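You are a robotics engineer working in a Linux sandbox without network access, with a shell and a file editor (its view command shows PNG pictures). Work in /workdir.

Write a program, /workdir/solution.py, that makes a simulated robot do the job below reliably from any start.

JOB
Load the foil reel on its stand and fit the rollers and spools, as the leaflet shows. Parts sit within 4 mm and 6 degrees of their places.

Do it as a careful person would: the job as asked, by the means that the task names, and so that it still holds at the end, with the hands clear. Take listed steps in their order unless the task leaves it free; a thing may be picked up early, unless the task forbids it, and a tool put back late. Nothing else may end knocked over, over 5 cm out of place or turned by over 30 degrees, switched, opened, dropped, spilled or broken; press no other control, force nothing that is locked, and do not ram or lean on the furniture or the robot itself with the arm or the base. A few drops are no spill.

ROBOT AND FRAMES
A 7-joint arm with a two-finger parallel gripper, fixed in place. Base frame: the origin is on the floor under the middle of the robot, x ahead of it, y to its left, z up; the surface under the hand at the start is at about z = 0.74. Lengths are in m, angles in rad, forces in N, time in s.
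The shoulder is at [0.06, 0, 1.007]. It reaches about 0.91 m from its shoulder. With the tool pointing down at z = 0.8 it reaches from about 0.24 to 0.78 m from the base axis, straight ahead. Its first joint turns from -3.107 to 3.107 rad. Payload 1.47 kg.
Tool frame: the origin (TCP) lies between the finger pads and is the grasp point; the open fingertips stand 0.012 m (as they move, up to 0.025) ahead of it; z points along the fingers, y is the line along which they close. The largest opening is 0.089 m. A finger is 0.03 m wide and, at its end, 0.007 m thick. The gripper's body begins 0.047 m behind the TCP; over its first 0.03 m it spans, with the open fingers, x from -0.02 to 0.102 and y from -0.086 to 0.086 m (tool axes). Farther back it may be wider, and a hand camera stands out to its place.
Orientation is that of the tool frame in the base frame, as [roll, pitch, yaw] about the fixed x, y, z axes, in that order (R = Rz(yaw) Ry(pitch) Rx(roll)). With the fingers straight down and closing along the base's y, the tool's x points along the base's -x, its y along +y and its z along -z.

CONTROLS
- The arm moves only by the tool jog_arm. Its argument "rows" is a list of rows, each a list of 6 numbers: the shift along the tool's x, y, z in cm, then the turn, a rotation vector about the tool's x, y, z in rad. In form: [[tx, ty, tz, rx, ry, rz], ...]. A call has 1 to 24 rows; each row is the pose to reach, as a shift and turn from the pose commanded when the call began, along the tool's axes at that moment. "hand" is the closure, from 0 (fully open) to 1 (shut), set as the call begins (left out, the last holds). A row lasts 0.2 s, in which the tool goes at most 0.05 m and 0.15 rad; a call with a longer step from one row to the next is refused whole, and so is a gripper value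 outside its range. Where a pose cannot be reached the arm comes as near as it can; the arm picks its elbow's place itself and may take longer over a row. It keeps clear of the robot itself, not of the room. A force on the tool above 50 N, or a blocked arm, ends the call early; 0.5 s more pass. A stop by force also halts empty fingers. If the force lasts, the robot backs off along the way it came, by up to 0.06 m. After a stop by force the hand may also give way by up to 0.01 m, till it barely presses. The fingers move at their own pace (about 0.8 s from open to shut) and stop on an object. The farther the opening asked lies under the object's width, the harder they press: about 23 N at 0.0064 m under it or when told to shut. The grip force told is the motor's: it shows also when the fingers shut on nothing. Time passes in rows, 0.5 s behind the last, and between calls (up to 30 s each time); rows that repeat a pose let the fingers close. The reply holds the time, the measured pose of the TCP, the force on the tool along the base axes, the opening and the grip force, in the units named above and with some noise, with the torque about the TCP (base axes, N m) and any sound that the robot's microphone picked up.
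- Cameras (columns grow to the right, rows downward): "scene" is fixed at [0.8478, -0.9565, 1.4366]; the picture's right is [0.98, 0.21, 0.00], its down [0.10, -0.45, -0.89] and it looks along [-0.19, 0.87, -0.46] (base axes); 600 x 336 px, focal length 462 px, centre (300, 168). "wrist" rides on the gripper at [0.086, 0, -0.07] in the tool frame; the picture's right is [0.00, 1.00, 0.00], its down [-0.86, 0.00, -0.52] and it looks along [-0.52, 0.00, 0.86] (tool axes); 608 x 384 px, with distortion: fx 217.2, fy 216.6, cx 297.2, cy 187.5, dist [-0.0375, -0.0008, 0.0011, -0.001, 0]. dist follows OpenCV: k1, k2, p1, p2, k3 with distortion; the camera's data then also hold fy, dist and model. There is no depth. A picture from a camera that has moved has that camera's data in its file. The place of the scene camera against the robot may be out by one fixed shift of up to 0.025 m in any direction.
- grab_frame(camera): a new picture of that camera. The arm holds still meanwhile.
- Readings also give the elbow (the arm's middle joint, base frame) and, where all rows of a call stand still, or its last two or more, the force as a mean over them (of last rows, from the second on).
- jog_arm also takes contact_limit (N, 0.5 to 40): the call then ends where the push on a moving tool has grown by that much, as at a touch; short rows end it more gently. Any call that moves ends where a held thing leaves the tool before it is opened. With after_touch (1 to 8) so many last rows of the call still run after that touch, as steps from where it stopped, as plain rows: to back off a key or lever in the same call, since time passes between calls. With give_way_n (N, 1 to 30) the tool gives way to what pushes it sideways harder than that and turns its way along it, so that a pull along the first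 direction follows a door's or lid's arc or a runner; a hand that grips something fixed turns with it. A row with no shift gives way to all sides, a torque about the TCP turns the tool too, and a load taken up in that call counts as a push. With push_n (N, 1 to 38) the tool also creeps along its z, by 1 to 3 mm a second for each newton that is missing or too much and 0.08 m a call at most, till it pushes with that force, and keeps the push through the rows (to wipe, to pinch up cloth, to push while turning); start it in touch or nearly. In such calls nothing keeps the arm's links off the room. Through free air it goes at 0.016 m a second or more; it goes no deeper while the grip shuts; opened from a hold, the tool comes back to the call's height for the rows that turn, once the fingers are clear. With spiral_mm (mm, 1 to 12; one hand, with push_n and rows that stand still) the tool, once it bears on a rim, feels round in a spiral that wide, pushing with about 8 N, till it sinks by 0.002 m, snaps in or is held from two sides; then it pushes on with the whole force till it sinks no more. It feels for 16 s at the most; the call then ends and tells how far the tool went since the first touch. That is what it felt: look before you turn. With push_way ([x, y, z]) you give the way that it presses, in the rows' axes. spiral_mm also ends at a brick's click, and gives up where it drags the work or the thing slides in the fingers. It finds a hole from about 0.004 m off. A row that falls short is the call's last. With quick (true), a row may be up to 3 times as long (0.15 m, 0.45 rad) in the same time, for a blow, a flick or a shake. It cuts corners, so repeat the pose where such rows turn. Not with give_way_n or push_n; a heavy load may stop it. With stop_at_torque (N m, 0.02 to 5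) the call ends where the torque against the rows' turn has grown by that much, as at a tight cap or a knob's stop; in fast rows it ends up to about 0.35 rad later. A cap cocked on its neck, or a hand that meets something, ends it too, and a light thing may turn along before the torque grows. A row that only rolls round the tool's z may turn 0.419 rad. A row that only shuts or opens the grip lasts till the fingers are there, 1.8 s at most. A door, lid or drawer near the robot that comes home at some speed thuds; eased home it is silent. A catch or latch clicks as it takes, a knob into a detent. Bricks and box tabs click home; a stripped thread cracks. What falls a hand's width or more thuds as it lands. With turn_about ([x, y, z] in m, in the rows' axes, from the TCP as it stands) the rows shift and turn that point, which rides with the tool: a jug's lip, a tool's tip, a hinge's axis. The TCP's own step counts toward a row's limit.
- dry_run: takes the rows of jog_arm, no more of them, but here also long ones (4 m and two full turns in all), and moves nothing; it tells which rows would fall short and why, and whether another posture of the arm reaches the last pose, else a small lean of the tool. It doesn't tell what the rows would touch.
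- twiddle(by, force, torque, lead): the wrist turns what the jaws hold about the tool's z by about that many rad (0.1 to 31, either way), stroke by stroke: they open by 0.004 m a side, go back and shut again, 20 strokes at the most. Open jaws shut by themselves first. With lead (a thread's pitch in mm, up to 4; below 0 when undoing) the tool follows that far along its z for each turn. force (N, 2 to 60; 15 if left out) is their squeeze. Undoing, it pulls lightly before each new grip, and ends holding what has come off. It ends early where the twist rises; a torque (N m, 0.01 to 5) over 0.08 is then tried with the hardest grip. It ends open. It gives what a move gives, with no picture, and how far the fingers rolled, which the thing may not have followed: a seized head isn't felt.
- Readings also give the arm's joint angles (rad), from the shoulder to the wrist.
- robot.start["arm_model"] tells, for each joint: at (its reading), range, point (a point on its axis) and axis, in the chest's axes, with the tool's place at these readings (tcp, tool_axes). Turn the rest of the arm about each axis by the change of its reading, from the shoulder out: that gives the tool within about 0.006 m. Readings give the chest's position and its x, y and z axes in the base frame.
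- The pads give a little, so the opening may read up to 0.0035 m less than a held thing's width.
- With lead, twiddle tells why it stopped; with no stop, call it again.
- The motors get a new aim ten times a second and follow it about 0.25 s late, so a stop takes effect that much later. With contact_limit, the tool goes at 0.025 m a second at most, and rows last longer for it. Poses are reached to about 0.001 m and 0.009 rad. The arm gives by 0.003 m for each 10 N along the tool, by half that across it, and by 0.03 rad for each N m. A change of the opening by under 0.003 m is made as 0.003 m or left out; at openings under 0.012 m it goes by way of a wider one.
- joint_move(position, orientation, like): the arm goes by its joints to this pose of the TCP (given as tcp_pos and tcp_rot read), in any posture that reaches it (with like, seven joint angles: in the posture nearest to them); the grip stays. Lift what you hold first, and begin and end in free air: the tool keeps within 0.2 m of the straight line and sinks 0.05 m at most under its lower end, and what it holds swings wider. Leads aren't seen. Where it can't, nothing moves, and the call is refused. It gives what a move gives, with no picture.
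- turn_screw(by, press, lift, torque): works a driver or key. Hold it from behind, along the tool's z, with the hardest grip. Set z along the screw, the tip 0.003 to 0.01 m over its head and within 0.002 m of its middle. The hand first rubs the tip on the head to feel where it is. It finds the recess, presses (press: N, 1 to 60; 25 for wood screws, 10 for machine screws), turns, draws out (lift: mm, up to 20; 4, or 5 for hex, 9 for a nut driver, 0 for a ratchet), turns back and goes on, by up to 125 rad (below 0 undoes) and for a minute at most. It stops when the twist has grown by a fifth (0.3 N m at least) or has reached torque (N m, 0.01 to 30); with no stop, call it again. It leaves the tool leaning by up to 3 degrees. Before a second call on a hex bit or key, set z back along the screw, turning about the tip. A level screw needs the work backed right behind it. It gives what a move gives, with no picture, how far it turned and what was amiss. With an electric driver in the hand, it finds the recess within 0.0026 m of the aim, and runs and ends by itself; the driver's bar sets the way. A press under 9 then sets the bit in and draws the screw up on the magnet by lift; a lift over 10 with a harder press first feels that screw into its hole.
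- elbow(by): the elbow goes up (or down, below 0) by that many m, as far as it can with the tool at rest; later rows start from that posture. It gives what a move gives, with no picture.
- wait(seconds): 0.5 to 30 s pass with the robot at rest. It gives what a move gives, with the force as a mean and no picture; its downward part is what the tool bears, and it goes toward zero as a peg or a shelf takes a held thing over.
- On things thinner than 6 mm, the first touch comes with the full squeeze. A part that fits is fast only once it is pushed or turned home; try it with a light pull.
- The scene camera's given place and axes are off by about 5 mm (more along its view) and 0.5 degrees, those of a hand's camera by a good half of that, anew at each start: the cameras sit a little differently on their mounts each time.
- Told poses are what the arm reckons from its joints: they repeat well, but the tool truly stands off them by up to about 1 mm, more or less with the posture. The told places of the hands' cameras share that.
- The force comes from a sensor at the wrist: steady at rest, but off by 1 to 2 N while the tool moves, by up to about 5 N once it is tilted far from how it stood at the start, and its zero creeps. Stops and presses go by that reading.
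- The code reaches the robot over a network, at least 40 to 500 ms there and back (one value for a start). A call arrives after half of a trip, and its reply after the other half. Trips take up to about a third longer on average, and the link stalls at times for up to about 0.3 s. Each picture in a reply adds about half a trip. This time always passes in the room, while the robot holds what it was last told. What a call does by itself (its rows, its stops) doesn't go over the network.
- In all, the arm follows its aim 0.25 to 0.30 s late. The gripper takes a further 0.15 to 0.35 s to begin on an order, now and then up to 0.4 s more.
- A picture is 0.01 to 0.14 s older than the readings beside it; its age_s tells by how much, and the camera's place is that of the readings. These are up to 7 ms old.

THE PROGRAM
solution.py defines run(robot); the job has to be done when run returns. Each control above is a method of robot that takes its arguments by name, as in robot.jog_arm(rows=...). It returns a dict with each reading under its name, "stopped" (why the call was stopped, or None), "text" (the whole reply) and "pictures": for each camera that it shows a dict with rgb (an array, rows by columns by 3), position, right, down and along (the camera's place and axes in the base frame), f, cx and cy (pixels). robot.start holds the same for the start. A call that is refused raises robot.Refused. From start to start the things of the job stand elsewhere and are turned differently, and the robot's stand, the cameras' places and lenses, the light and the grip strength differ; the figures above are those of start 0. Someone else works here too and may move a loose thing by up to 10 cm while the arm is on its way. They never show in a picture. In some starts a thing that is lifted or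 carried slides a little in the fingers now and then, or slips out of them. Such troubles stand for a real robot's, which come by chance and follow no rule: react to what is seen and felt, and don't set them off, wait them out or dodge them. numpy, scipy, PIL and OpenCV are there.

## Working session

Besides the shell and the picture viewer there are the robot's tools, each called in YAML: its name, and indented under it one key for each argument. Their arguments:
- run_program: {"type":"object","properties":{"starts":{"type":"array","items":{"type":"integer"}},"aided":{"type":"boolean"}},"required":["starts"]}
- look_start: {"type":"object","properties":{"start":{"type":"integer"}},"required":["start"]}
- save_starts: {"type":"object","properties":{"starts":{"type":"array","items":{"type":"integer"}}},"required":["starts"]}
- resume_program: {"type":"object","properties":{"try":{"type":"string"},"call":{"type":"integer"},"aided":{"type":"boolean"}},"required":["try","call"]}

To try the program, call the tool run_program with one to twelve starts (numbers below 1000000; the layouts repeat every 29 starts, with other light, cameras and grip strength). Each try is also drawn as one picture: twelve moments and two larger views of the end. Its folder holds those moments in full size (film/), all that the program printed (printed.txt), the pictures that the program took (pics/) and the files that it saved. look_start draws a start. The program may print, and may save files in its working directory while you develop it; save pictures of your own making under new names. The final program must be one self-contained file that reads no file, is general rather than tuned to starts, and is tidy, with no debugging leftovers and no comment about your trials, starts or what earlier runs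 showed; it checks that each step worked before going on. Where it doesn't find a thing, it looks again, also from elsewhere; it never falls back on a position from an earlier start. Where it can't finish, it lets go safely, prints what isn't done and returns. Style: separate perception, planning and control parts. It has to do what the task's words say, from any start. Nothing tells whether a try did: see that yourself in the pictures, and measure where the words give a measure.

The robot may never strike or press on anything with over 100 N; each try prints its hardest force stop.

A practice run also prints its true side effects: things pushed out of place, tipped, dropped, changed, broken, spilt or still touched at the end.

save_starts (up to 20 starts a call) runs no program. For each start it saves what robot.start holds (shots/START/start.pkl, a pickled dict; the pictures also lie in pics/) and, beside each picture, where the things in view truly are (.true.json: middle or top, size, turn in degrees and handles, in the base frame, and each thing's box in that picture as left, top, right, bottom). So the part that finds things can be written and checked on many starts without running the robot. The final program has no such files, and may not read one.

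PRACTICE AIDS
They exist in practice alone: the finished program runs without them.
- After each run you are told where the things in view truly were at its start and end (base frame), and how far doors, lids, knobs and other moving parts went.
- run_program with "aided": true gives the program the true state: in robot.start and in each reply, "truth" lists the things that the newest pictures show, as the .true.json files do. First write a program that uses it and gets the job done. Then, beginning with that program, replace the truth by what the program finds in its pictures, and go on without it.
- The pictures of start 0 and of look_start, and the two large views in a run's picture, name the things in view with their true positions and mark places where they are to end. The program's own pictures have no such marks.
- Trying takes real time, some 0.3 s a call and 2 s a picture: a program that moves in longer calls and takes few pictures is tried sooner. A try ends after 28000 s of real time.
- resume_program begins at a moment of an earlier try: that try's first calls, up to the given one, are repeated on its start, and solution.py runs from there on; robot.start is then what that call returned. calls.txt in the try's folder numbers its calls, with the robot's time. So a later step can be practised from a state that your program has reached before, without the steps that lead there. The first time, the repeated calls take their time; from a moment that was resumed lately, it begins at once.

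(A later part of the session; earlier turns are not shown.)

```bash
cd /workdir && wc -l src/*.py && cat build.sh && cat t51.py && grep -n "note(" src/*.py
```

```text
   245 src/a_geometry.py
   251 src/b_models.py
   599 src/c_perception.py
   683 src/d_planning.py
   368 src/e_control.py
   170 src/f_job.py
  2316 total
#!/bin/bash
cd /workdir; cat src/[a-f]_*.py > solution.py; for f in "$@"; do cat $f >> solution.py; done; python -m py_compile solution.py && wc -l solution.py
# stand-only fit per view: x, y, yaw
from show import *
import glob,re
def stand_fit(sc,v,reaches=(7,5,3,2,1.5)):
    v.place(sc.board,sc.mount); hiders=sc.solids()
    P,T=v.outline(STAND,hiders); moved=np.zeros(6); pivot=shift(-20,10,0)
    ag0=v.agreement(P,T)
    for reach in reaches:
        M=pivot@nudge(moved)@invert(pivot); p,t=apply(M,P),T@M[:3,:3].T
        sl,off,di=v.match(p,t,reach)
        moved+=robust_step(twist_rows(p,sl,pivot),off,di,spreads_of((4,4,.5),(.1,.1,1.5)),moved,reach)
    M=pivot@nudge(moved)@invert(pivot)
    return len(P),ag0,v.agreement(apply(M,P),T@M[:3,:3].T),np.r_[moved[:3],np.degrees(moved[5])]
if __name__=='__main__':
  run=sys.argv[1]; L=open(run+'/log.txt').read().split('-- call ')[1:]
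  for blk in L:
    call=int(blk.split()[0]); sc,pl=state(f'{run}/state{call:03d}.pkl'); print(blk.split('\n')[0])
    for n in re.findall(r'  view (\d+)',blk):
        r=stand_fit(sc,loadv(run,int(n),sc))
        if r[0]>40: print('  ',n,r[0],round(r[1],2),round(r[2],2),r[3])
src/c_perception.py:224:    note("fit_held", loose=best_agreement)
src/c_perception.py:261:    note("fit_held", firm=firm, loose=agreement, slide=slide)
src/e_control.py:320:            note("insert", left=left, free=free, push=push, beside=beside)
```

```bash
cd /workdir && cat src/a_geometry.py src/b_models.py
```

```text
"""Loads the foil reel on its stand and fits the rollers and spools.

Lengths are in mm and poses are 4 x 4 matrices, except where the robot is called.
The board frame has x along the shaft (towards its free end), y from the spool
posts towards the shaft and z up; its origin lies under the middle of the board.
"""
import contextlib
import copy
import functools
import itertools

import cv2
import numpy as np
from scipy import ndimage
from scipy.spatial.transform import Rotation

# =============================================================================
# Geometry
# =============================================================================

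X, Y, Z = np.eye(3)
rad = np.radians


def unit(v):
    v = np.asarray(v, float)
    return v / np.maximum(np.linalg.norm(v, axis=-1, keepdims=True), 1e-12)


def pose(rotation=None, position=(0, 0, 0)):
    T = np.eye(4)
    if rotation is not None:
        T[:3, :3] = rotation
    T[:3, 3] = position
    return T


def shift(*offset):
    return pose(None, np.ravel(offset))


def turn(vector):
    return pose(cv2.Rodrigues(np.asarray(vector, float))[0])


def turn_vector(T):
    return Rotation.from_matrix(T[:3, :3]).as_rotvec()


def invert(T):
    return pose(T[:3, :3].T, -T[:3, :3].T @ T[:3, 3])


def apply(T, points):
    return np.asarray(points, float) @ T[:3, :3].T + T[:3, 3]


def nudge(six):
    """The pose made of a shift (first three) and a rotation vector (last three)."""
    return shift(six[:3]) @ turn(six[3:])


def frame(position, z, x=None):
    """A pose with the given z axis whose x axis is as near to x as can be."""
    z = unit(z)
    if x is None or abs(unit(x) @ z) > 0.999:
        x = np.eye(3)[np.argmin(np.abs(z))]
    y = unit(np.cross(z, x))
    return pose(np.column_stack([np.cross(y, z), y, z]), position)


def angle_between(a, b):
    return float(np.arccos(np.clip(unit(a) @ unit(b), -1, 1)))


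def angle_of(A, B):
    """The angle by which one pose is turned against the other."""
    return float(np.linalg.norm(turn_vector(invert(A) @ B)))


def is_close(A, B, distance, degrees):
    return np.linalg.norm((A - B)[:3, 3]) < distance and angle_of(A, B) < rad(degrees)


def heading(azimuth, dip):
    return np.array([np.cos(rad(dip)) * np.cos(rad(azimuth)), np.cos(rad(dip)) * np.sin(rad(azimuth)), -np.sin(rad(dip))])


def between(A, B, share):
    T = A @ turn(share * turn_vector(invert(A) @ B))
    T[:3, 3] = A[:3, 3] + share * (B[:3, 3] - A[:3, 3])
    return T


def tool_pose(reading):
    return pose(Rotation.from_euler("xyz", reading["tcp_rot"]).as_matrix(), 1000 * np.array(reading["tcp_pos"]))


def segment_samples(a, b, spacing):
    count = max(1, int(round(np.linalg.norm(b - a) / spacing)))
    share = (np.arange(count)[:, None] + 0.5) / count
    return a + share * (b - a), np.tile(unit(b - a), (count, 1))


class Lathe:
    """A solid of revolution about its z axis, from a list of (z, radius)."""

    def __init__(self, profile, bore=0.0, at=None):
        self.profile = np.array(profile, float)
        self.bore = bore
        self.at = np.eye(4) if at is None else at
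        self.back = invert(self.at)
        self.bands = [(z0, r0, z1, r1) for (z0, r0), (z1, r1)
                      in zip(self.profile, self.profile[1:]) if z1 > z0]
        low, high = self.profile[[0, -1], 0]
        self.middle = apply(self.at, [0, 0, (low + high) / 2])
        radius = self.profile[:, 1].max()
        self.reach = np.hypot((high - low) / 2, radius)
        self.corners = apply(self.at, list(itertools.product((-radius, radius), (-radius, radius), (low, high))))

    def edges(self, eye, spacing):
        """Points and tangents along the rims and along the outline seen from eye."""
        eye = apply(self.back, eye)
        rims = list(self.profile)
        if self.bore:
            rims += [(self.profile[0, 0], self.bore), (self.profile[-1, 0], self.bore)]
        pieces = []
        for z, r in rims:
            a = np.linspace(0, 2 * np.pi, max(12, int(2 * np.pi * r / spacing)), endpoint=False)
            ring = np.column_stack([np.cos(a), np.sin(a), 0 * a])
            pieces.append((r * ring + z * Z, np.cross(Z, ring)))
        for z0, r0, z1, r1 in self.bands:
            cosine = (r0 + (r1 - r0) * (eye[2] - z0) / (z1 - z0)) / max(np.hypot(*eye[:2]), 1e-6)
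            if abs(cosine) < 1 and z1 - z0 > 2:
                for a in np.arctan2(eye[1], eye[0]) + np.arccos(cosine) * np.array([-1, 1]):
                    out = np.array([np.cos(a), np.sin(a), 0])
                    pieces.append(segment_samples(r0 * out + z0 * Z, r1 * out + z1 * Z, spacing))
        points, tangents = (np.vstack(part) for part in zip(*pieces))
        return apply(self.at, points), tangents @ self.at[:3, :3].T

    def hides(self, eye, points, skin=0.2):
        start = apply(self.back, points)
        way = apply(self.back, eye) - start
        rise = np.where(np.abs(way[:, 2]) < 1e-9, 1e-9, way[:, 2])
        hidden = np.zeros(len(start), bool)
        for z0, r0, z1, r1 in self.bands:
            slope = (r1 - r0) / (z1 - z0)
            t0, t1 = (z0 + skin / 4 - start[:, 2]) / rise, (z1 - skin / 4 - start[:, 2]) / rise
            enter, leave = np.maximum(np.minimum(t0, t1), 0), np.minimum(np.maximum(t0, t1), 1)
            r, dr = r0 - skin + slope * (start[:, 2] - z0), slope * rise
            a = way[:, 0] ** 2 + way[:, 1] ** 2 - dr ** 2
            b = start[:, 0] * way[:, 0] + start[:, 1] * way[:, 1] - r * dr
            c = start[:, 0] ** 2 + start[:, 1] ** 2 - r ** 2
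            for t in (enter, leave, np.clip(-b / np.maximum(a, 1e-9), enter, leave)):
                hidden |= (enter < leave) & (a * t * t + 2 * b * t + c < 0)
        return hidden

    def distance(self, points):
        local = apply(self.back, points)
        z, rho = local[..., 2], np.hypot(local[..., 0], local[..., 1])
        nearest = np.inf
        for z0, r0, z1, r1 in self.bands:
            across = rho - np.interp(z, [z0, z1], [r0, r1])
            if self.bore:
                across = np.maximum(across, self.bore - rho)
            along = np.maximum(z0 - z, z - z1)
            outside = np.hypot(np.maximum(across, 0), np.maximum(along, 0))
            nearest = np.minimum(nearest, outside + np.minimum(np.maximum(across, along), 0))
        return nearest

    def hulls(self):
        """Sets of points whose convex hulls make up the solid."""
        ring = np.array([(np.cos(a), np.sin(a), 0) for a in np.arange(16) * np.pi / 8])
        return [apply(self.at, np.vstack([r0 * ring + z0 * Z, r1 * ring + z1 * Z])) for z0, r0, z1, r1 in self.bands]

    def surface(self, spacing):
        outline = np.vstack([[self.profile[0, 0], self.bore], self.profile, [self.profile[-1, 0], self.bore]])
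        points = []
        for a, b in zip(outline, outline[1:]):
            for z, r in np.linspace(a, b, int(np.linalg.norm(b - a) / spacing) + 1, endpoint=False):
                angles = np.linspace(0, 2 * np.pi, max(6, int(2 * np.pi * r / spacing)), endpoint=False)
                points.append(np.column_stack([r * np.cos(angles), r * np.sin(angles), z + 0 * angles]))
        return apply(self.at, np.vstack(points))


class Prism:
    """A convex polygon in its xy plane, drawn out from z = low to z = high."""

    def __init__(self, polygon, low, high, at=None):
        self.polygon = np.array(polygon, float)
        self.low, self.high = low, high
        self.at = np.eye(4) if at is None else at
        self.back = invert(self.at)
        sides = np.roll(self.polygon, -1, 0) - self.polygon
        normals = unit(sides[:, ::-1] * [1, -1])
        normals *= np.sign(np.sum(normals * (self.polygon - self.polygon.mean(0)), 1))[:, None]
        self.normals = np.vstack([np.column_stack([normals, np.zeros(len(normals))]), -Z, Z])
        self.offsets = np.r_[np.sum(normals * self.polygon, 1), -low, high]
        self.floor, self.roof = (np.column_stack([self.polygon, np.full(len(normals), z)]) for z in (low, high))
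        self.corners = apply(self.at, np.vstack([self.floor, self.roof]))
        self.middle = self.corners.mean(0)
        self.reach = np.linalg.norm(self.corners - self.middle, axis=1).max()

    def edges(self, eye, spacing):
        ends = list(zip(self.roof, np.roll(self.roof, -1, 0)))
        if self.high > self.low:
            ends += list(zip(self.floor, np.roll(self.floor, -1, 0))) + list(zip(self.floor, self.roof))
        points, tangents = (np.vstack(part) for part in zip(*(segment_samples(a, b, spacing) for a, b in ends)))
        return apply(self.at, points), tangents @ self.at[:3, :3].T

    def hides(self, eye, points, skin=0.2):
        start = apply(self.back, points)
        gap = self.offsets - skin - start @ self.normals.T
        rate = (apply(self.back, eye) - start) @ self.normals.T
        t = gap / np.where(np.abs(rate) < 1e-9, 1e-9, rate)
        enter = np.where(rate < -1e-9, t, 0).max(1)
        leave = np.where(rate < -1e-9, 1, t).min(1)
        return np.maximum(enter, 0) < np.minimum(leave, 1)

    def distance(self, points):
        gaps = apply(self.back, points) @ self.normals.T - self.offsets
        across, along = gaps[..., :-2].max(-1), gaps[..., -2:].max(-1)
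        return np.hypot(np.maximum(across, 0), np.maximum(along, 0)) + np.minimum(np.maximum(across, along), 0)

    @property
    def hulls(self):
        return [self.corners]

    def surface(self, spacing):
        def steps(a, b):
            return np.linspace(a, b, int(np.ceil(np.linalg.norm(np.subtract(b, a)) / spacing)) + 1)
        rim = np.vstack([steps(a, b)[:-1] for a, b in zip(self.polygon, np.roll(self.polygon, -1, 0))])
        low, high = self.polygon.min(0), self.polygon.max(0)
        grid = np.array(list(itertools.product(steps(low[0], high[0]), steps(low[1], high[1]))))
        grid = grid[(grid @ self.normals[:-2, :2].T - self.offsets[:-2]).max(1) < -spacing / 3]
        layers = [(rim, z) for z in steps(self.low, self.high)] + [(grid, self.low), (grid, self.high)]
        return apply(self.at, np.vstack([np.column_stack([flat, np.full(len(flat), z)]) for flat, z in layers]))


def box(x0, x1, y0, y1, z0, z1):
    return Prism([(x0, y0), (x1, y0), (x1, y1), (x0, y1)], z0, z1)


ALONG_X = frame([0, 0, 0], X, Y)  # turns a solid's z into x, and its xy plane into the yz plane


# =============================================================================
# Models of the stand, the parts and the hand
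# =============================================================================

TABLE_Z, PLATE_Z = -12.0, 12.0
BOARD_LEVEL = 740 - TABLE_Z  # the board's rough height over the floor
BOARD_HALF = np.array([440.0, 175.0])
SHAFT_Y, SHAFT_Z, SHAFT_ROOT, SHAFT_TIP = 80.3, 95.0, -115.3, 80.4
PIN_HOLE = np.array([64.5, SHAFT_Y, SHAFT_Z + 6.8])
FEED_X, FEED_HALF = -31.5, 58.6
FORK_Y, FORK_Z = (-9.8, -54.9), 35.6
POST_Y, POST_TOP = -95.0, 46.0


def on_shaft(x, facing=1):
    return frame([x, SHAFT_Y, SHAFT_Z], facing * X, Z)


def stand_solids():
    plate = Prism([(-123, -111.7), (83, -111.7), (94.6, -100.2), (94.6, 120.6), (83, 132.1),
                   (-123, 132.1), (-134.6, 120.6), (-134.6, -100.2)], 0, PLATE_Z)
    flank = [(47.6, PLATE_Z), (31.9, 114.4), (15.1, 128.7)]
    upright = Prism([(SHAFT_Y + y, z) for y, z in flank] + [(SHAFT_Y - y, z) for y, z in flank[::-1]],
                    -128.6, -115.8, ALONG_X)
    solids = [plate, upright, box(FEED_X - 35.1, FEED_X + 35.1, -105, -87, PLATE_Z, PLATE_Z),
              Lathe([(SHAFT_ROOT, 10), (58.7, 10)], at=on_shaft(0)),
              box(58.7, 70.3, SHAFT_Y - 6.8, SHAFT_Y + 6.8, SHAFT_Z - 6.8, SHAFT_Z + 6.8),
              Lathe([(0, 2.9)], at=shift(PIN_HOLE)),
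              Lathe([(70.3, 10), (76.2, 10), (SHAFT_TIP, 5.8)], at=on_shaft(0))]
    tooth = [(4.4, FORK_Z), (11.9, FORK_Z), (11.9, 51.7), (7, 51.7), (4.4, 47.8)]
    for x in (FEED_X - FEED_HALF, FEED_X + FEED_HALF):
        solids.append(box(x - 2.8, x + 2.8, -71.8, 7, PLATE_Z, FORK_Z))
        solids.append(Lathe([(PLATE_Z, 3.9), (POST_TOP - 1.1, 3.9), (POST_TOP, 2.8)], at=shift(x, POST_Y, 0)))
        for fork, side in itertools.product(FORK_Y, (-1, 1)):
            solids.append(Prism([(fork + side * y, z) for y, z in tooth], x - 2.8, x + 2.8, ALONG_X))
    return solids


def holder_solids():
    """The pin's block and the spools' pegs on the board."""
    return [box(160.2, 180, -109.8, -90, 0, 25.8), Lathe([(0, 3)], at=shift(170.1, -99.9, 25.8)),
            Lathe([(0, 3.5), (12.8, 3.5)], at=shift(330.3, 60.3, 0)),
            Lathe([(0, 3.5), (12.8, 3.5)], at=shift(390.3, 60.3, 0))]


def cradle_solids():
    """Rough outlines of the wooden chocks that the larger parts wait in."""
    return [box(-198, -174, -116, -88, 0, 14), box(-190, -182, -127, -77, 0, 8),
            box(-345, -315, -70, -39, 0, 4), box(-345, -315, -135, -104, 0, 4), box(246, 264, -120, -80, 0, 6),
            box(-241, -187, 48, 92, 0, 18), box(-232, -222, 30, 110, 0, 12),
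            box(322, 376, -107, -63, 0, 18), box(357, 367, -125, -45, 0, 12), box(-393, -297, 22, 113, 0, 12)]


STAND, HOLDERS, CRADLES = stand_solids(), holder_solids(), cradle_solids()
BOARD = box(-BOARD_HALF[0], BOARD_HALF[0], -BOARD_HALF[1], BOARD_HALF[1], TABLE_Z, 0)
BOARD_RIM = box(-BOARD_HALF[0], BOARD_HALF[0], -BOARD_HALF[1], BOARD_HALF[1], -1.2, -1.2)
TABLE = box(-1500, 1500, -1200, 900, -200, TABLE_Z)
LEAFLET_LEFT, LEAFLET_FOOT = -90.0, 218.0


def keep_out(margin):
    """Where the leaflet, with a margin before it, the clutter behind the board and the tray beside it may stand."""
    foot = LEAFLET_FOOT - margin
    return [Prism([(foot, TABLE_Z), (foot + 185, 265), (700, 265), (700, TABLE_Z)], LEAFLET_LEFT, 700, ALONG_X),
            box(-1000, LEAFLET_LEFT, 380, 700, TABLE_Z, 265), box(-1000, -470, -60, 700, TABLE_Z, 45)]


def on_free_table(spot, slack):
    """Whether a part could lie at the spot, on the board or on the table round it."""
    return -560 < spot[0] < 600 and -230 < spot[1] < (390 if spot[0] < LEAFLET_LEFT else 270) + slack


class Kind:
    """A sort of part: its shape, where it may be gripped, and how it comes to rest.

    sections are (from z, to z, radius) of the stretches that the pads may hold;
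    rests are (tilt of the part's z from upright, height of its middle), those to set it down in first;
    balance is the z of its centre of mass; tinted is the profile of its coloured portion, if that is not all of it;
    apparent is the profile that its edges show from some way off, if that is not the true one.
    """

    def __init__(self, name, profile, bore, sections, rests, reversible, balance=0.0, tinted=None, apparent=None):
        self.name, self.profile, self.apparent, self.bore = name, profile, apparent or profile, bore
        self.sections, self.rests, self.reversible, self.balance = sections, rests, reversible, balance
        self.body, self.tinted = Lathe(profile, bore), Lathe(tinted or profile, bore)
        self.radius = self.body.profile[:, 1].max()
        self.half_length = self.body.profile[-1, 0]
        self.cloud = self.body.surface(max(3.0, self.radius / 6))
        self.skin = self.tinted.surface(max(2.0, self.radius / 12))
        if reversible and tinted:
            self.skin = np.vstack([self.skin, self.skin * [1, 1, -1]])

    def solid(self, at):
        return Lathe(self.profile, self.bore, at)

    def image(self, at):
        return Lathe(self.apparent, self.bore, at)

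    def attitudes(self):
        """Poses that point its axis every way, each with whether it rests like that on a flat top."""
        resting = [tilt for tilt, _ in self.rests]
        most = 90 if self.reversible and self is not REEL else 180
        tilts = resting + [tilt for tilt in range(0, most + 1, 15) if min(abs(tilt - rest) for rest in resting) > 7]
        counts = [max(1, round((36 if tilt in resting else 24) * np.sin(rad(tilt)))) for tilt in tilts]
        return [(turn(2 * np.pi * k / count * Z) @ turn(rad(tilt) * Y), tilt in resting)
                for tilt, count in zip(tilts, counts) for k in range(count // 2 if tilt == most == 90 else count)]


def mirrored(half):
    return [(-z, r) for z, r in half[::-1]] + half


CORK = Kind("cork brake disc", mirrored([(3.1, 30), (4, 29.2)]), 10.3, [(-3.2, 3.2, 30)],
            [(90, 30), (0, 4)], True)
CONE = Kind("core cone", [(-36.5, 18), (-14.5, 18), (-14.5, 54), (-9.5, 54), (-9.5, 37.3), (25.6, 37.3), (36.5, 30.9)],
            11.4, [(-9.5, 25.6, 37.3), (-36.5, -14.5, 18)], [(180, 36.5), (0, 36.5), (116, 44.4), (31, 40.5), (90, 54)],
            False, 5.0)
REEL = Kind("foil reel", mirrored([(48, 60)]), 38, [], [(0, 48), (90, 60)], True, tinted=[(47.9, 60), (48, 60)])
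COLLAR = Kind("brass collar", mirrored([(7.1, 19), (8, 18.2)]), 10.2, [(-7.2, 7.2, 19)], [(90, 19), (0, 8)], True)
PIN_HEAD = [(-27, 7), (-24.6, 9), (-12.1, 9)]
PIN = Kind("lock pin", PIN_HEAD + [(-12.1, 3.9), (3.2, 3.9), (3.2, 2.2), (26.9, 2.2)], 0,
           [(-25, -12.5, 9)], [(90, 9), (99, 7), (0, 27)], False, -12.0, PIN_HEAD,
           PIN_HEAD + [(-12.1, 2.15), (3.2, 2.15), (3.2, 1.2), (26.9, 1.2)])  # the bright streak along its polished shank
ROLLER = Kind("guide roller", mirrored([(53.4, 11), (53.4, 4), (65.6, 4)]), 0,
              [(-53, 53, 11), (-53, -25, 11), (25, 53, 11)], [(90, 11)], True)
SPOOL = Kind("edge spool", mirrored([(12.8, 9.6), (12.8, 12.7), (15, 12.7)]), 4.4, [(-15, 15, 12.9)],
             [(0, 15), (90, 12.9)], True)


class Part:
    """One part of the job: its seat, the straight run that leads there, and what is known of it.

    A part whose seat leaves the fingers little room is let go short of it, for the next one to press home.
    """

    def __init__(self, kind, seat, way, run, cradle=None, short=0.0):
        self.kind, self.seat, self.way, self.run, self.short = kind, seat, way, run, short
        self.goal = shift(-short * way) @ seat
        self.lead_in = [shift(-run * way)]  # the corners of the path to the goal, as moves away from it
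        self.threaded = abs(way @ X) > 0.5
        self.cradle = cradle  # where the board has a cradle for it: the first place to look
        self.pose = None      # as last seen; None while it is in the hand or not yet found
        self.lost_at = None   # where it went missing

    def solid(self):
        return self.kind.solid(self.pose)

    def lose(self, at):
        self.pose, self.lost_at = None, at[:3, 3] * [1, 1, 0]

    def errors(self, at):
        """How far a pose lies before the seat and beside the way to it, and by how many degrees it leans."""
        offset = self.seat[:3, 3] - at[:3, 3]
        lean = np.degrees(angle_between(at[:3, 2], self.seat[:3, 2]))
        return (offset @ self.way, np.linalg.norm(np.cross(offset, self.way)),
                min(lean, 180 - lean) if self.kind.reversible else lean)

    def home_from(self, at):
        """The least move that takes it from a pose near its run to its goal."""
        axis = self.goal[:3, 2] * np.sign(self.goal[:3, 2] @ at[:3, 2])
        return frame(self.goal[:3, 3], axis, at[:3, 0]) @ invert(at)

    @property
    def seated(self):
        if self.pose is None:
            return False
        before, beside, lean = self.errors(self.pose)
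        return np.hypot(before, beside) < 3.2 + self.short and lean < 5.5 and (self.kind is not COLLAR or before < 1.4)

    @property
    def cradled(self):
        return self.cradle is not None and np.linalg.norm((self.pose - self.cradle)[:3, 3]) < 5

    @property
    def engaged(self):
        """Whether it sits somewhere on its way to the seat."""
        before, beside, lean = self.errors(self.pose)
        return -5 < before < self.run - 10 and beside < 5 and lean < 10 and self.kind is not ROLLER


def job_parts():
    """The parts in the leaflet's order."""
    def threaded(kind, x, cradle, facing=1, short=0.0):
        run = SHAFT_TIP + 10 + kind.half_length - x - short
        return Part(kind, on_shaft(x, facing), -X, run, frame(cradle, facing * X, Z), short)

    parts = [threaded(CORK, -111.3, (-186.2, -101.8, 30), short=1.8), threaded(CONE, -70.8, (-215.5, 70.2, 54)),
             threaded(REEL, -32.3, (-344.6, 66.8, 60)), threaded(CONE, 6.2, (350.6, -85, 54), -1),
             threaded(COLLAR, 50.7, (255.1, -99.7, 19)), Part(PIN, frame(PIN_HOLE + 3.2 * Z, -Z, X), -Z, 33)]
    reel, mouth = parts[2], shift(parts[2].goal[:3, 3] - REEL.half_length * X)
    reel.run = 58  # its wide core takes the shaft at a slant, which spares the arm's reach
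    reel.lead_in = [shift(reel.run * X), shift(186, -8, 0) @ mouth @ turn(-rad(18) * Z) @ invert(mouth)]
    for fork, cradle in zip(FORK_Y, (-54.2, -119.3)):
        parts.append(Part(ROLLER, frame([FEED_X, fork, FORK_Z + 4], X, Z), -Z, 26, frame([-330.3, cradle, 11], X, Z)))
    for side in (-1, 1):
        parts.append(Part(SPOOL, shift(FEED_X + side * FEED_HALF, POST_Y, PLATE_Z + 15), -Z, 41))
    return parts


MAX_OPENING, PAD_HALF, PAD_LENGTH, LINK = 89.0, 15.0, 37.0, 55.0


def link_angle(opening):
    return np.arcsin((opening / 2 - 9) / LINK)


def tip_ahead(opening):
    """How far the fingertips stand ahead of the TCP."""
    return LINK * np.cos(link_angle(opening)) - 30


def hull_of_discs(centres, radius):
    angles = np.arange(8) * np.pi / 4
    ring = radius * np.column_stack([np.cos(angles), np.sin(angles)])
    return cv2.convexHull((np.array(centres)[:, None] + ring).reshape(-1, 2).astype(np.float32))[:, 0]


def finger_solids(opening):
    """The pad, its backing and the links of both fingers, in the tool frame."""
    tip = np.array([opening / 2, tip_ahead(opening)])
    swing = link_angle(opening) + rad(22)

    def finger(*corners):
        return tip + np.array(corners) * [1, -1]

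    knuckle = [(35, -91), np.array([35, -91]) + 49.6 * np.array([np.sin(swing), np.cos(swing)]), finger((26, 61))[0]]
    pieces = [(finger((0, 0), (7, 0), (7, 39), (0, 39)), PAD_HALF),
              (finger((7, 7), (14.5, 7), (14.5, 42), (7, 42)), 9),
              (finger((4, 40), (15, 39), (33, 56), (33, 66), (22, 69), (4, 52)), 13),
              (hull_of_discs([(20, -76), finger((11, 46))[0]], 6.5), 14), (hull_of_discs(knuckle, 7.5), 7)]
    return [Prism(polygon * [side, 1], -half, half, ALONG_X) for polygon, half in pieces for side in (-1, 1)]


ACROSS_Y = frame([0, 0, 0], -Y, X)  # turns a solid's xy plane into the xz plane
HOUSING = Prism([(-20, -47), (22, -47), (25, -77), (38, -150), (-38, -150), (-23, -77)], -52, 52, ACROSS_Y)
FITTINGS = [box(-57, -25, -22, 22, -122, -78),
            Prism([(30, -126), (30, -112), (74, -75), (97, -61), (112, -85), (89, -100)], -15, 15, ACROSS_Y)]


@functools.lru_cache(maxsize=None)
def _hand_cloud(opening):
    fingers = [solid.surface(3.5 if k < 4 else 6) for k, solid in enumerate(finger_solids(opening))]
    return np.vstack(fingers + [solid.surface(11) for solid in [HOUSING] + FITTINGS])


def hand_cloud(opening):
    """Points on the hand's surface, in the tool frame."""
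    return _hand_cloud(int(round(opening)))
```

```bash
cd /workdir && sed -n 1,330p src/c_perception.py
```

```text
# =============================================================================
# Perception
# =============================================================================

GAMMA = 1.7
BOARD_TINT = np.array([0.07, -0.25, 4.85])
SURE, PLAIN = 0.42, 0.7  # the share of a fit's edges that must show for it to be believed, and for no other to be sought

# Tints are (log red/green, log blue/green, log green) less those of the board: (usual value, spread).
TINTS = {"board": ((0, 0, 0), (0.08, 0.08, 0.6)), "stand": ((-0.44, 0.29, -0.5), (0.13, 0.13, 0.9)),
         CORK: ((0.33, -0.42, -0.5), (0.08, 0.16, 0.7)), CONE: ((0.95, 0.0, -0.8), (0.25, 0.3, 1.2)),
         REEL: ((0.24, -0.62, -0.75), (0.045, 0.08, 0.6)), COLLAR: ((0.2, -1.15, -0.5), (0.15, 0.35, 1.0)),
         PIN: ((0.14, -1.1, -0.1), (0.12, 0.35, 0.5)), ROLLER: ((-0.09, 0.18, -1.2), (0.045, 0.06, 0.5)),
         SPOOL: ((-0.04, 0.12, 0.2), (0.07, 0.05, 0.35))}
SHEEN = {REEL: np.array([0.1, -0.27, 0])}  # how far the tint of a glossy face deepens or pales with the angle of view


def misfit(tints, name):
    """How far the tints lie from the named one, as a sum of squares in units of its spreads."""
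    usual, spread = TINTS[name]
    off = (tints - usual) / spread
    if name in SHEEN:
        sheen = SHEEN[name] / spread
        off = off - np.clip(off @ sheen / (sheen @ sheen), -1, 1)[..., None] * sheen
    return np.sum(off ** 2, -1)


class View:
    """A picture with its camera; for the wrist camera also the hand that shows in it."""

    def __init__(self, picture, tool=None, opening=MAX_OPENING):
        rgb = picture["rgb"].astype(np.float32)
        self.light = cv2.GaussianBlur((rgb / 255) ** GAMMA, (0, 0), 0.6)
        self.tint = np.log(cv2.GaussianBlur(rgb, (0, 0), 0.8) + 2) @ np.float32([[1, 0, 0], [-1, -1, 1], [0, 1, 0]])
        self.size = np.array(rgb.shape[1::-1])
        left, _, right = np.linalg.svd(np.column_stack([picture["right"], picture["down"], picture["along"]]))
        self.told = pose(left @ right, 1000 * np.array(picture["position"]))
        self.focal = np.array([picture["f"], picture.get("fy", picture["f"])])
        self.centre = np.array([picture["cx"], picture["cy"]]) - 0.5
        self.lens = np.array(picture.get("dist", np.zeros(5)), float)
        self.told_tool = tool
        self.hand = [] if tool is None else finger_solids(opening) + [HOUSING]
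        self.camera, self.tool, self.board = self.told, tool, np.eye(4)

    def place(self, board, mount):
        """Takes the board to stand at this pose, and the camera to sit off its told place by mount."""
        self.board = board
        self.camera = invert(board) @ self.told @ mount
        self.tool = None if self.told_tool is None else invert(board) @ self.told_tool

    @property
    def eye(self):
        return self.camera[:3, 3]

    def project(self, points):
        local = (points - self.eye) @ self.camera[:3, :3]
        x, y = (local[..., k] / np.maximum(local[..., 2], 0.5) for k in (0, 1))
        k1, k2, p1, p2, k3 = self.lens
        r2 = np.minimum(x * x + y * y, 6)
        gain = 1 + r2 * (k1 + r2 * (k2 + r2 * k3))
        xy = np.clip(x * y, -3, 3)
        bent = np.stack([x * gain + 2 * p1 * xy + p2 * (r2 + 2 * np.minimum(x * x, 6)),
                         y * gain + 2 * p2 * xy + p1 * (r2 + 2 * np.minimum(y * y, 6))], -1)
        return np.clip(bent * self.focal + self.centre, -3000, 3000)

    def inside(self, pixels, margin=4):
        return np.all((pixels > margin) & (pixels < self.size - 1 - margin), -1)

    def ground(self, pixels, height):
        """Where the pixels' rays meet the level plane at that height."""
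        flat = cv2.undistortPoints(((np.reshape(pixels, (-1, 1, 2)) - self.centre) / self.focal), np.eye(3), self.lens)
        rays = np.column_stack([flat[:, 0], np.ones(len(flat))]) @ self.camera[:3, :3].T
        return self.eye + rays * (height - self.eye[2]) / np.minimum(rays[:, 2:], -1e-3)

    def shows(self, points, hiders, hand_margin=1.5):
        """Which of the points lie in the picture with neither a hider nor the hand in front."""
        clear = self.inside(self.project(points))
        if not clear.any():
            return clear
        middle = points[clear].mean(0)
        span, way = np.linalg.norm(points[clear] - middle, axis=1).max(), middle - self.eye
        for solid in hiders:
            nearest = self.eye + way * np.clip((solid.middle - self.eye) @ way / (way @ way), 0, 1)
            if np.linalg.norm(solid.middle - nearest) < solid.reach + span:
                clear[clear] = ~solid.hides(self.eye, points[clear])
        for solid in self.hand:
            back = invert(self.tool)
            clear[clear] = ~solid.hides(apply(back, self.eye), apply(back, points[clear]), -hand_margin)
        return clear

    def outline(self, solids, hiders, hand_margin=1.5):
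        """Points and tangents on the visible edges of the solids, a few pixels apart."""
        pieces = [solid.edges(self.eye, max(np.linalg.norm(solid.middle - self.eye) / 90, solid.reach / 40))
                  for solid in solids]
        points, tangents = (np.vstack(column) for column in zip(*pieces))
        clear = np.abs(np.sum(tangents * unit(points - self.eye), 1)) < 0.97
        clear[clear] = self.shows(points[clear], hiders, hand_margin)
        return points[clear], tangents[clear]

    def scan(self, points, tangents, reach):
        """For each edge point: how far its image moves across the edge per mm of shift,
        and how steeply the picture changes at every half pixel across the edge, out to the reach."""
        pixels = self.project(points)
        slopes = np.stack([self.project(points + 0.01 * axis) - pixels for axis in np.eye(3)], -1) / 0.01
        along = unit(np.einsum("nij,nj->ni", slopes, tangents))
        across = along[:, ::-1] * [1, -1]
        lines = (pixels[:, None] + np.arange(-reach - 1, reach + 1.01, 0.5)[:, None] * across[:, None]).astype(np.float32)
        profile = sum(cv2.remap(self.light, lines + side * along[:, None].astype(np.float32), None, cv2.INTER_CUBIC,
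                                borderMode=cv2.BORDER_REPLICATE) for side in (-1, 0, 1)) / 3
        level = np.maximum(profile.mean(1, keepdims=True), 1e-3)
        rise = np.linalg.norm((profile[:, 2:] - profile[:, :-2]) * 255 / GAMMA * level ** (1 / GAMMA - 1), axis=2)
        return np.einsum("ni,nij->nj", across, slopes), rise

    def match(self, points, tangents, reach):
        """For each edge point: its slopes, by how many pixels the picture's edge lies off it, and how distinct that is."""
        if not len(points):
            return np.zeros((0, 3)), np.zeros(0), np.zeros(0)
        slopes, rise = self.scan(points, tangents, reach)
        steps = np.arange(-reach, reach + 0.01, 0.5)
        peaks = (rise[:, 1:-1] > rise[:, :-2]) & (rise[:, 1:-1] >= rise[:, 2:])
        appeal = peaks * np.minimum(rise[:, 1:-1], 25) * np.exp(-(steps / reach) ** 2)
        row, best = np.arange(len(points)), appeal.argmax(1)
        before, top, after = (rise[row, best + k] for k in range(3))
        offsets = steps[best] + np.clip(0.25 * (before - after) / np.minimum(before - 2 * top + after, -1e-6), -1, 1)
        return slopes, offsets, np.clip((top - 2) / 8, 0, 1) * (appeal.max(1) > 0) * self.inside(self.project(points), 2)

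    def best_shift(self, points, tangents, shifts, reach):
        """Of the shifts, the one that puts most of the edge points on edges in the picture."""
        if not len(points):
            return np.zeros(3)
        slopes, rise = self.scan(points, tangents, reach)
        ridge = np.clip(rise - ndimage.uniform_filter1d(rise, 13, axis=1), 0, 6)
        cells = np.clip(np.round(2 * (shifts @ slopes.T + reach) + 1), 0, rise.shape[1] - 1).astype(int)
        return shifts[ridge[np.arange(len(points)), cells].sum(1).argmax()]

    def agreement(self, points, tangents, slack=0.7):
        """The share of the edge points that the picture bears out."""
        _, offsets, distinct = self.match(points, tangents, max(2, round(2 * slack)))
        return float(np.sum(distinct * np.exp(-0.5 * (offsets / slack) ** 2)) / (len(points) + 3))

    def cover(self, solids, at=None, margin=0, window=np.s_[0:, 0:], whole=False):
        """The pixels of the window that the solids cover; whole takes in the hollows of their outlines too."""
        mask = np.zeros(self.tint[window].shape[:2], np.uint8)
        for solid in solids:
            for hull in [np.vstack(solid.hulls)] if whole else solid.hulls:
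                hull = hull if at is None else apply(at, hull)
                if np.all((hull - self.eye) @ self.camera[:3, 2] > 1):
                    corners = np.round(8 * (self.project(hull) - [window[1].start, window[0].start]))
                    cv2.fillConvexPoly(mask, cv2.convexHull(corners.astype(np.int32)), 1, shift=3)
        return cv2.dilate(mask, np.ones((2 * margin + 1,) * 2, np.uint8)) > 0

    def likeness(self, name, white=BOARD_TINT):
        """How much each pixel has the named tint, from 0 to 1."""
        return np.exp(-0.5 * misfit(self.tint - white, name)).astype(np.float32)


def twist_rows(points, slopes, pivot):
    """How the edges' images move when the points shift and turn along the pivot frame's axes."""
    return np.hstack([slopes @ pivot[:3, :3], np.cross(points - pivot[:3, 3], slopes) @ pivot[:3, :3]])


def robust_step(rows, offsets, weights, spreads, so_far, reach):
    """The step that best explains the offsets, with outliers played down and the total held to its spreads."""
    step, firmness = np.zeros(len(spreads)), 1 / np.square(spreads)
    for _ in range(5):
        trust = weights / (1 + ((offsets - rows @ step) / max(0.45, reach / 4)) ** 2) ** 2
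        step = np.linalg.solve(rows.T @ (trust[:, None] * rows) + np.diag(firmness),
                               rows.T @ (trust * offsets) - firmness * so_far)
    return step


def spreads_of(shifts, degrees):
    return np.maximum(np.r_[np.broadcast_to(shifts, 3), rad(np.broadcast_to(degrees, 3))], 1e-6)


def fit_part(views, shape, guess, pivot, spreads, hiders, reaches=(5, 3, 2, 1.5), hand_margin=1.5):
    """The pose near the guess at which the edges of shape(pose) fit the views, and how well they then agree."""
    def outlines(at):
        solid = shape(at)
        return [view.outline([solid], hiders + [solid], hand_margin) for view in views]

    moved, at = np.zeros(6), guess
    for reach in reaches:
        seen = outlines(at)
        matches = [view.match(*edges, reach) for view, edges in zip(views, seen)]
        slopes, offsets, distinct = (np.concatenate(column) for column in zip(*matches))
        rows = twist_rows(np.vstack([points for points, _ in seen]), slopes, pivot @ shift(moved[:3]))
        moved += robust_step(rows, offsets, distinct, spreads, moved, reach)
        at = pivot @ nudge(moved) @ invert(pivot) @ guess
    seen = outlines(at)
    counts = [len(points) + 1e-3 for points, _ in seen]
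    return at, float(np.average([view.agreement(*edges) for view, edges in zip(views, seen)], weights=counts))


def wide_reaches(kind):
    """How many pixels off to seek edges, round by round, from a rough guess."""
    return (12, 9, 6, 4, 3, 2, 1.5) if kind.body.reach > 50 else (6, 4, 3, 2, 1.5)


def fit_hanging(kind, view, guess, pivot, hiders):
    """The pose of a part that is held by its wall, where it may slide out and droop any way.

    It is the best of many fits, which begin ever farther from the guess, and round the best so far.
    """
    chance, grip = np.random.default_rng(0), pivot[:3, 3]
    outwards = guess[:3, 2] * np.sign(guess[:3, 2] @ (guess[:3, 3] - grip))
    best, most, best_agreement = guess, -np.inf, 0
    for k in range(240):
        if k % 2 and best_agreement > SURE:
            start, scatter, wider = best, spreads_of(1, 1.5), ()
        else:
            slide, shifts, turns = min(k / 30, 1) * chance.random(3)
            start, scatter = shift(12 * slide * outwards) @ guess, spreads_of(shifts * np.array([9, 3, 9]), 20 * turns)
            wider = (28, 20, 15) if k % 4 or k > 30 else ()
        start = pivot @ nudge(chance.normal(0, scatter)) @ invert(pivot) @ start
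        at, agreement = fit_part([view], kind.solid, start, pivot, spreads_of((3, 1, 3), 4), hiders, wider + wide_reaches(kind), 0)
        merit = agreement - 0.01 * np.linalg.norm(apply(at @ invert(guess), grip) - grip)
        if merit > most:
            best, most, best_agreement = at, merit, agreement
        if k >= 14 and best_agreement > max(PLAIN - 0.001 * k, SURE + 0.12):
            break
    note("fit_held", loose=best_agreement)
    return best if best_agreement > SURE + 0.05 else None


def fit_clamped(kind, view, guess, pivot, hiders):
    """The pose of a part that the pads hold squarely, so that it can only slide and turn between them.

    One view tells little about a small part's distance, so that is kept as guessed unless the part has plainly slid.
    """
    def shown(at):
        solid = kind.solid(at)
        return len(view.outline([solid], hiders + [solid], 0)[0]) + 1

    def fit(slide, lean, depth, play, wider):
        start = pivot @ shift(slide) @ turn(rad(lean) * Y) @ invert(pivot) @ guess
        spreads = spreads_of((3, 0.4, depth), (1, play, 1))
        at, agreement = fit_part([view], kind.solid, start, pivot, spreads, hiders, wider + (6, 4, 3, 2, 1.5), 0)
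        merit = agreement - 0.003 * np.linalg.norm(slide)
        if kind is SPOOL:  # its rings are easily taken for one another, but then fewer of them are accounted for
            merit *= min(shown(at) / expected, 1) * max(1 - 0.03 * abs(lean), 0.85)
        return merit, at, agreement

    def best_of(slides, leans, depth=3, play=4, wider=()):
        fits = [fit(slide, lean, depth, play, wider) for slide, lean in itertools.product(slides, leans)]
        return max(fits, key=lambda fit: fit[0])[1:]

    expected = shown(guess)
    leans, play = (range(-9, 10, 3), 0.2) if kind is SPOOL else ([0], 4)
    (kept, firm), (at, agreement) = (best_of([0 * X], leans, depth, play) for depth in (0.1, 3))
    axis, wider = guess[:3, 2] @ pivot[:3, :3], {CONE: (20, 14, 9), CORK: (10,)}.get(kind, ())
    for length, width, enough in ((12, 6, 0.54), (6 * min(kind.half_length // 6 + 2, 6), 12, 0.62)):
        if agreement > enough:
            break
        slides = [along * axis + across * np.cross(axis, Y)
                  for along in np.arange(-length, length + 1, 6) for across in range(-width, width + 1, 6)]
        at, agreement = best_of(slides, range(-24, 25, 12), wider=wider)
    slide = np.abs((invert(pivot) @ at @ invert(guess) @ pivot)[:3, 3])
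    note("fit_held", firm=firm, loose=agreement, slide=slide)
    if slide[0] < 2.5 and slide[2] < 4.5 and firm > max(SURE - 0.1, agreement - 0.15):
        return kept
    return at if agreement > SURE else None


def level_pivot(at):
    """A frame in the middle of a resting part with z up and x along the part."""
    return frame(at[:3, 3], Z, at[:3, 2])


def support_height(kind, at):
    """The height of the flat top under the lowest points of a part."""
    points = apply(at, kind.cloud)
    foot = points[points[:, 2] < points[:, 2].min() + 0.7].mean(0) * [1, 1, 0]
    return PLATE_Z if STAND[0].distance(foot + Z) < 0 else 0.0 if BOARD.distance(foot - Z) < 0 else TABLE_Z


def at_rest(kind, at):
    """The nearest pose in which a part would lie still on the flat top under it."""
    axis = at[:3, 2] * (-1 if kind.reversible and at[2, 2] < 0 else 1)
    tilt, height = min(kind.rests, key=lambda rest: abs(rad(rest[0]) - angle_between(axis, Z)))
    rest = shift(*at[:2, 3], height) @ turn(np.arctan2(axis[1], axis[0]) * Z) @ turn(rad(tilt) * Y)
    return shift(support_height(kind, rest) * Z) @ rest


def board_template():
    """Points that tell the board's pose by their tints: (tint, points, weight)."""
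    def grid(xs, ys, z):
        return np.array([(x, y, z) for x in xs for y in ys], float)

    rim = [grid((-150, 112), range(-100, 130, 30), 0), grid(range(-120, 90, 30), (-128, 150), 0)]
    cones = [apply(part.cradle, grid((-20, 0, 20), (-20, 0, 20), 0)) for part in job_parts() if part.kind is CONE]
    edges = [grid(range(-420, 440, 60), (-y, y), z) for y, z in ((160, 0), (195, TABLE_Z))]
    return [("stand", np.vstack([grid(range(-120, 90, 25), range(-100, 130, 25), PLATE_Z),
                                 grid([-122], (60, 80, 100), 70), grid([-122], (65, 95), 105)]), 2.0),
            ("stand", np.vstack(rim), -1.0), (CONE, np.vstack(cones), 0.7),
            (ROLLER, grid(range(-370, -280, 20), (-54, -119), 11), 0.3),
            ("board", edges[0], 0.7), ("board", edges[1], -0.7)]


def guess_boards(view):
    """Likely poses of the board in the base frame, from the tints in one view: (score, pose), best first."""
    view.place(np.eye(4), np.eye(4))
    template = board_template()
    free = ~view.cover(view.hand, view.tool, 2)
    maps = {name: cv2.GaussianBlur(np.sqrt(view.likeness(name)) * free, (0, 0), 1.5) for name, _, _ in template}

    def best_of(places, middle, shifts, turns):
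        poses = np.array([shift(middle + (dx, dy, 0)) @ turn(rad(yaw) * Z) @ places
                          for dx in shifts for dy in shifts for yaw in turns])
        scores = 0
        for name, points, weight in template:
            pixels = view.project(points @ poses[:, :3, :3].transpose(0, 2, 1) + poses[:, None, :3, 3])
            u, v = np.moveaxis(np.clip(np.round(pixels), 0, view.size - 1).astype(int), -1, 0)
            scores = scores + weight * np.mean((maps[name][v, u] - 0.3) * view.inside(pixels, 0) * free[v, u], 1)
        return scores.max(), poses[scores.argmax()]

    count, _, stats, centres = cv2.connectedComponentsWithStats((maps["stand"] > 0.55).astype(np.uint8))
    guesses = []
    for blob in sorted(range(1, count), key=lambda k: -stats[k, cv2.CC_STAT_AREA])[:3]:
        middle = view.ground(centres[blob], BOARD_LEVEL + 30)[0] - 30 * Z
        score, board = best_of(np.eye(4), middle, range(-75, 76, 25), range(0, 360, 8))
        for size in (8, 3):
            score, board = best_of(pose(board[:3, :3]), board[:3, 3], size * np.arange(-3, 4), size / 5 * np.arange(-3, 4))
        guesses.append((score, board))
    return sorted(guesses, key=lambda guess: -guess[0])


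class Scene:
```

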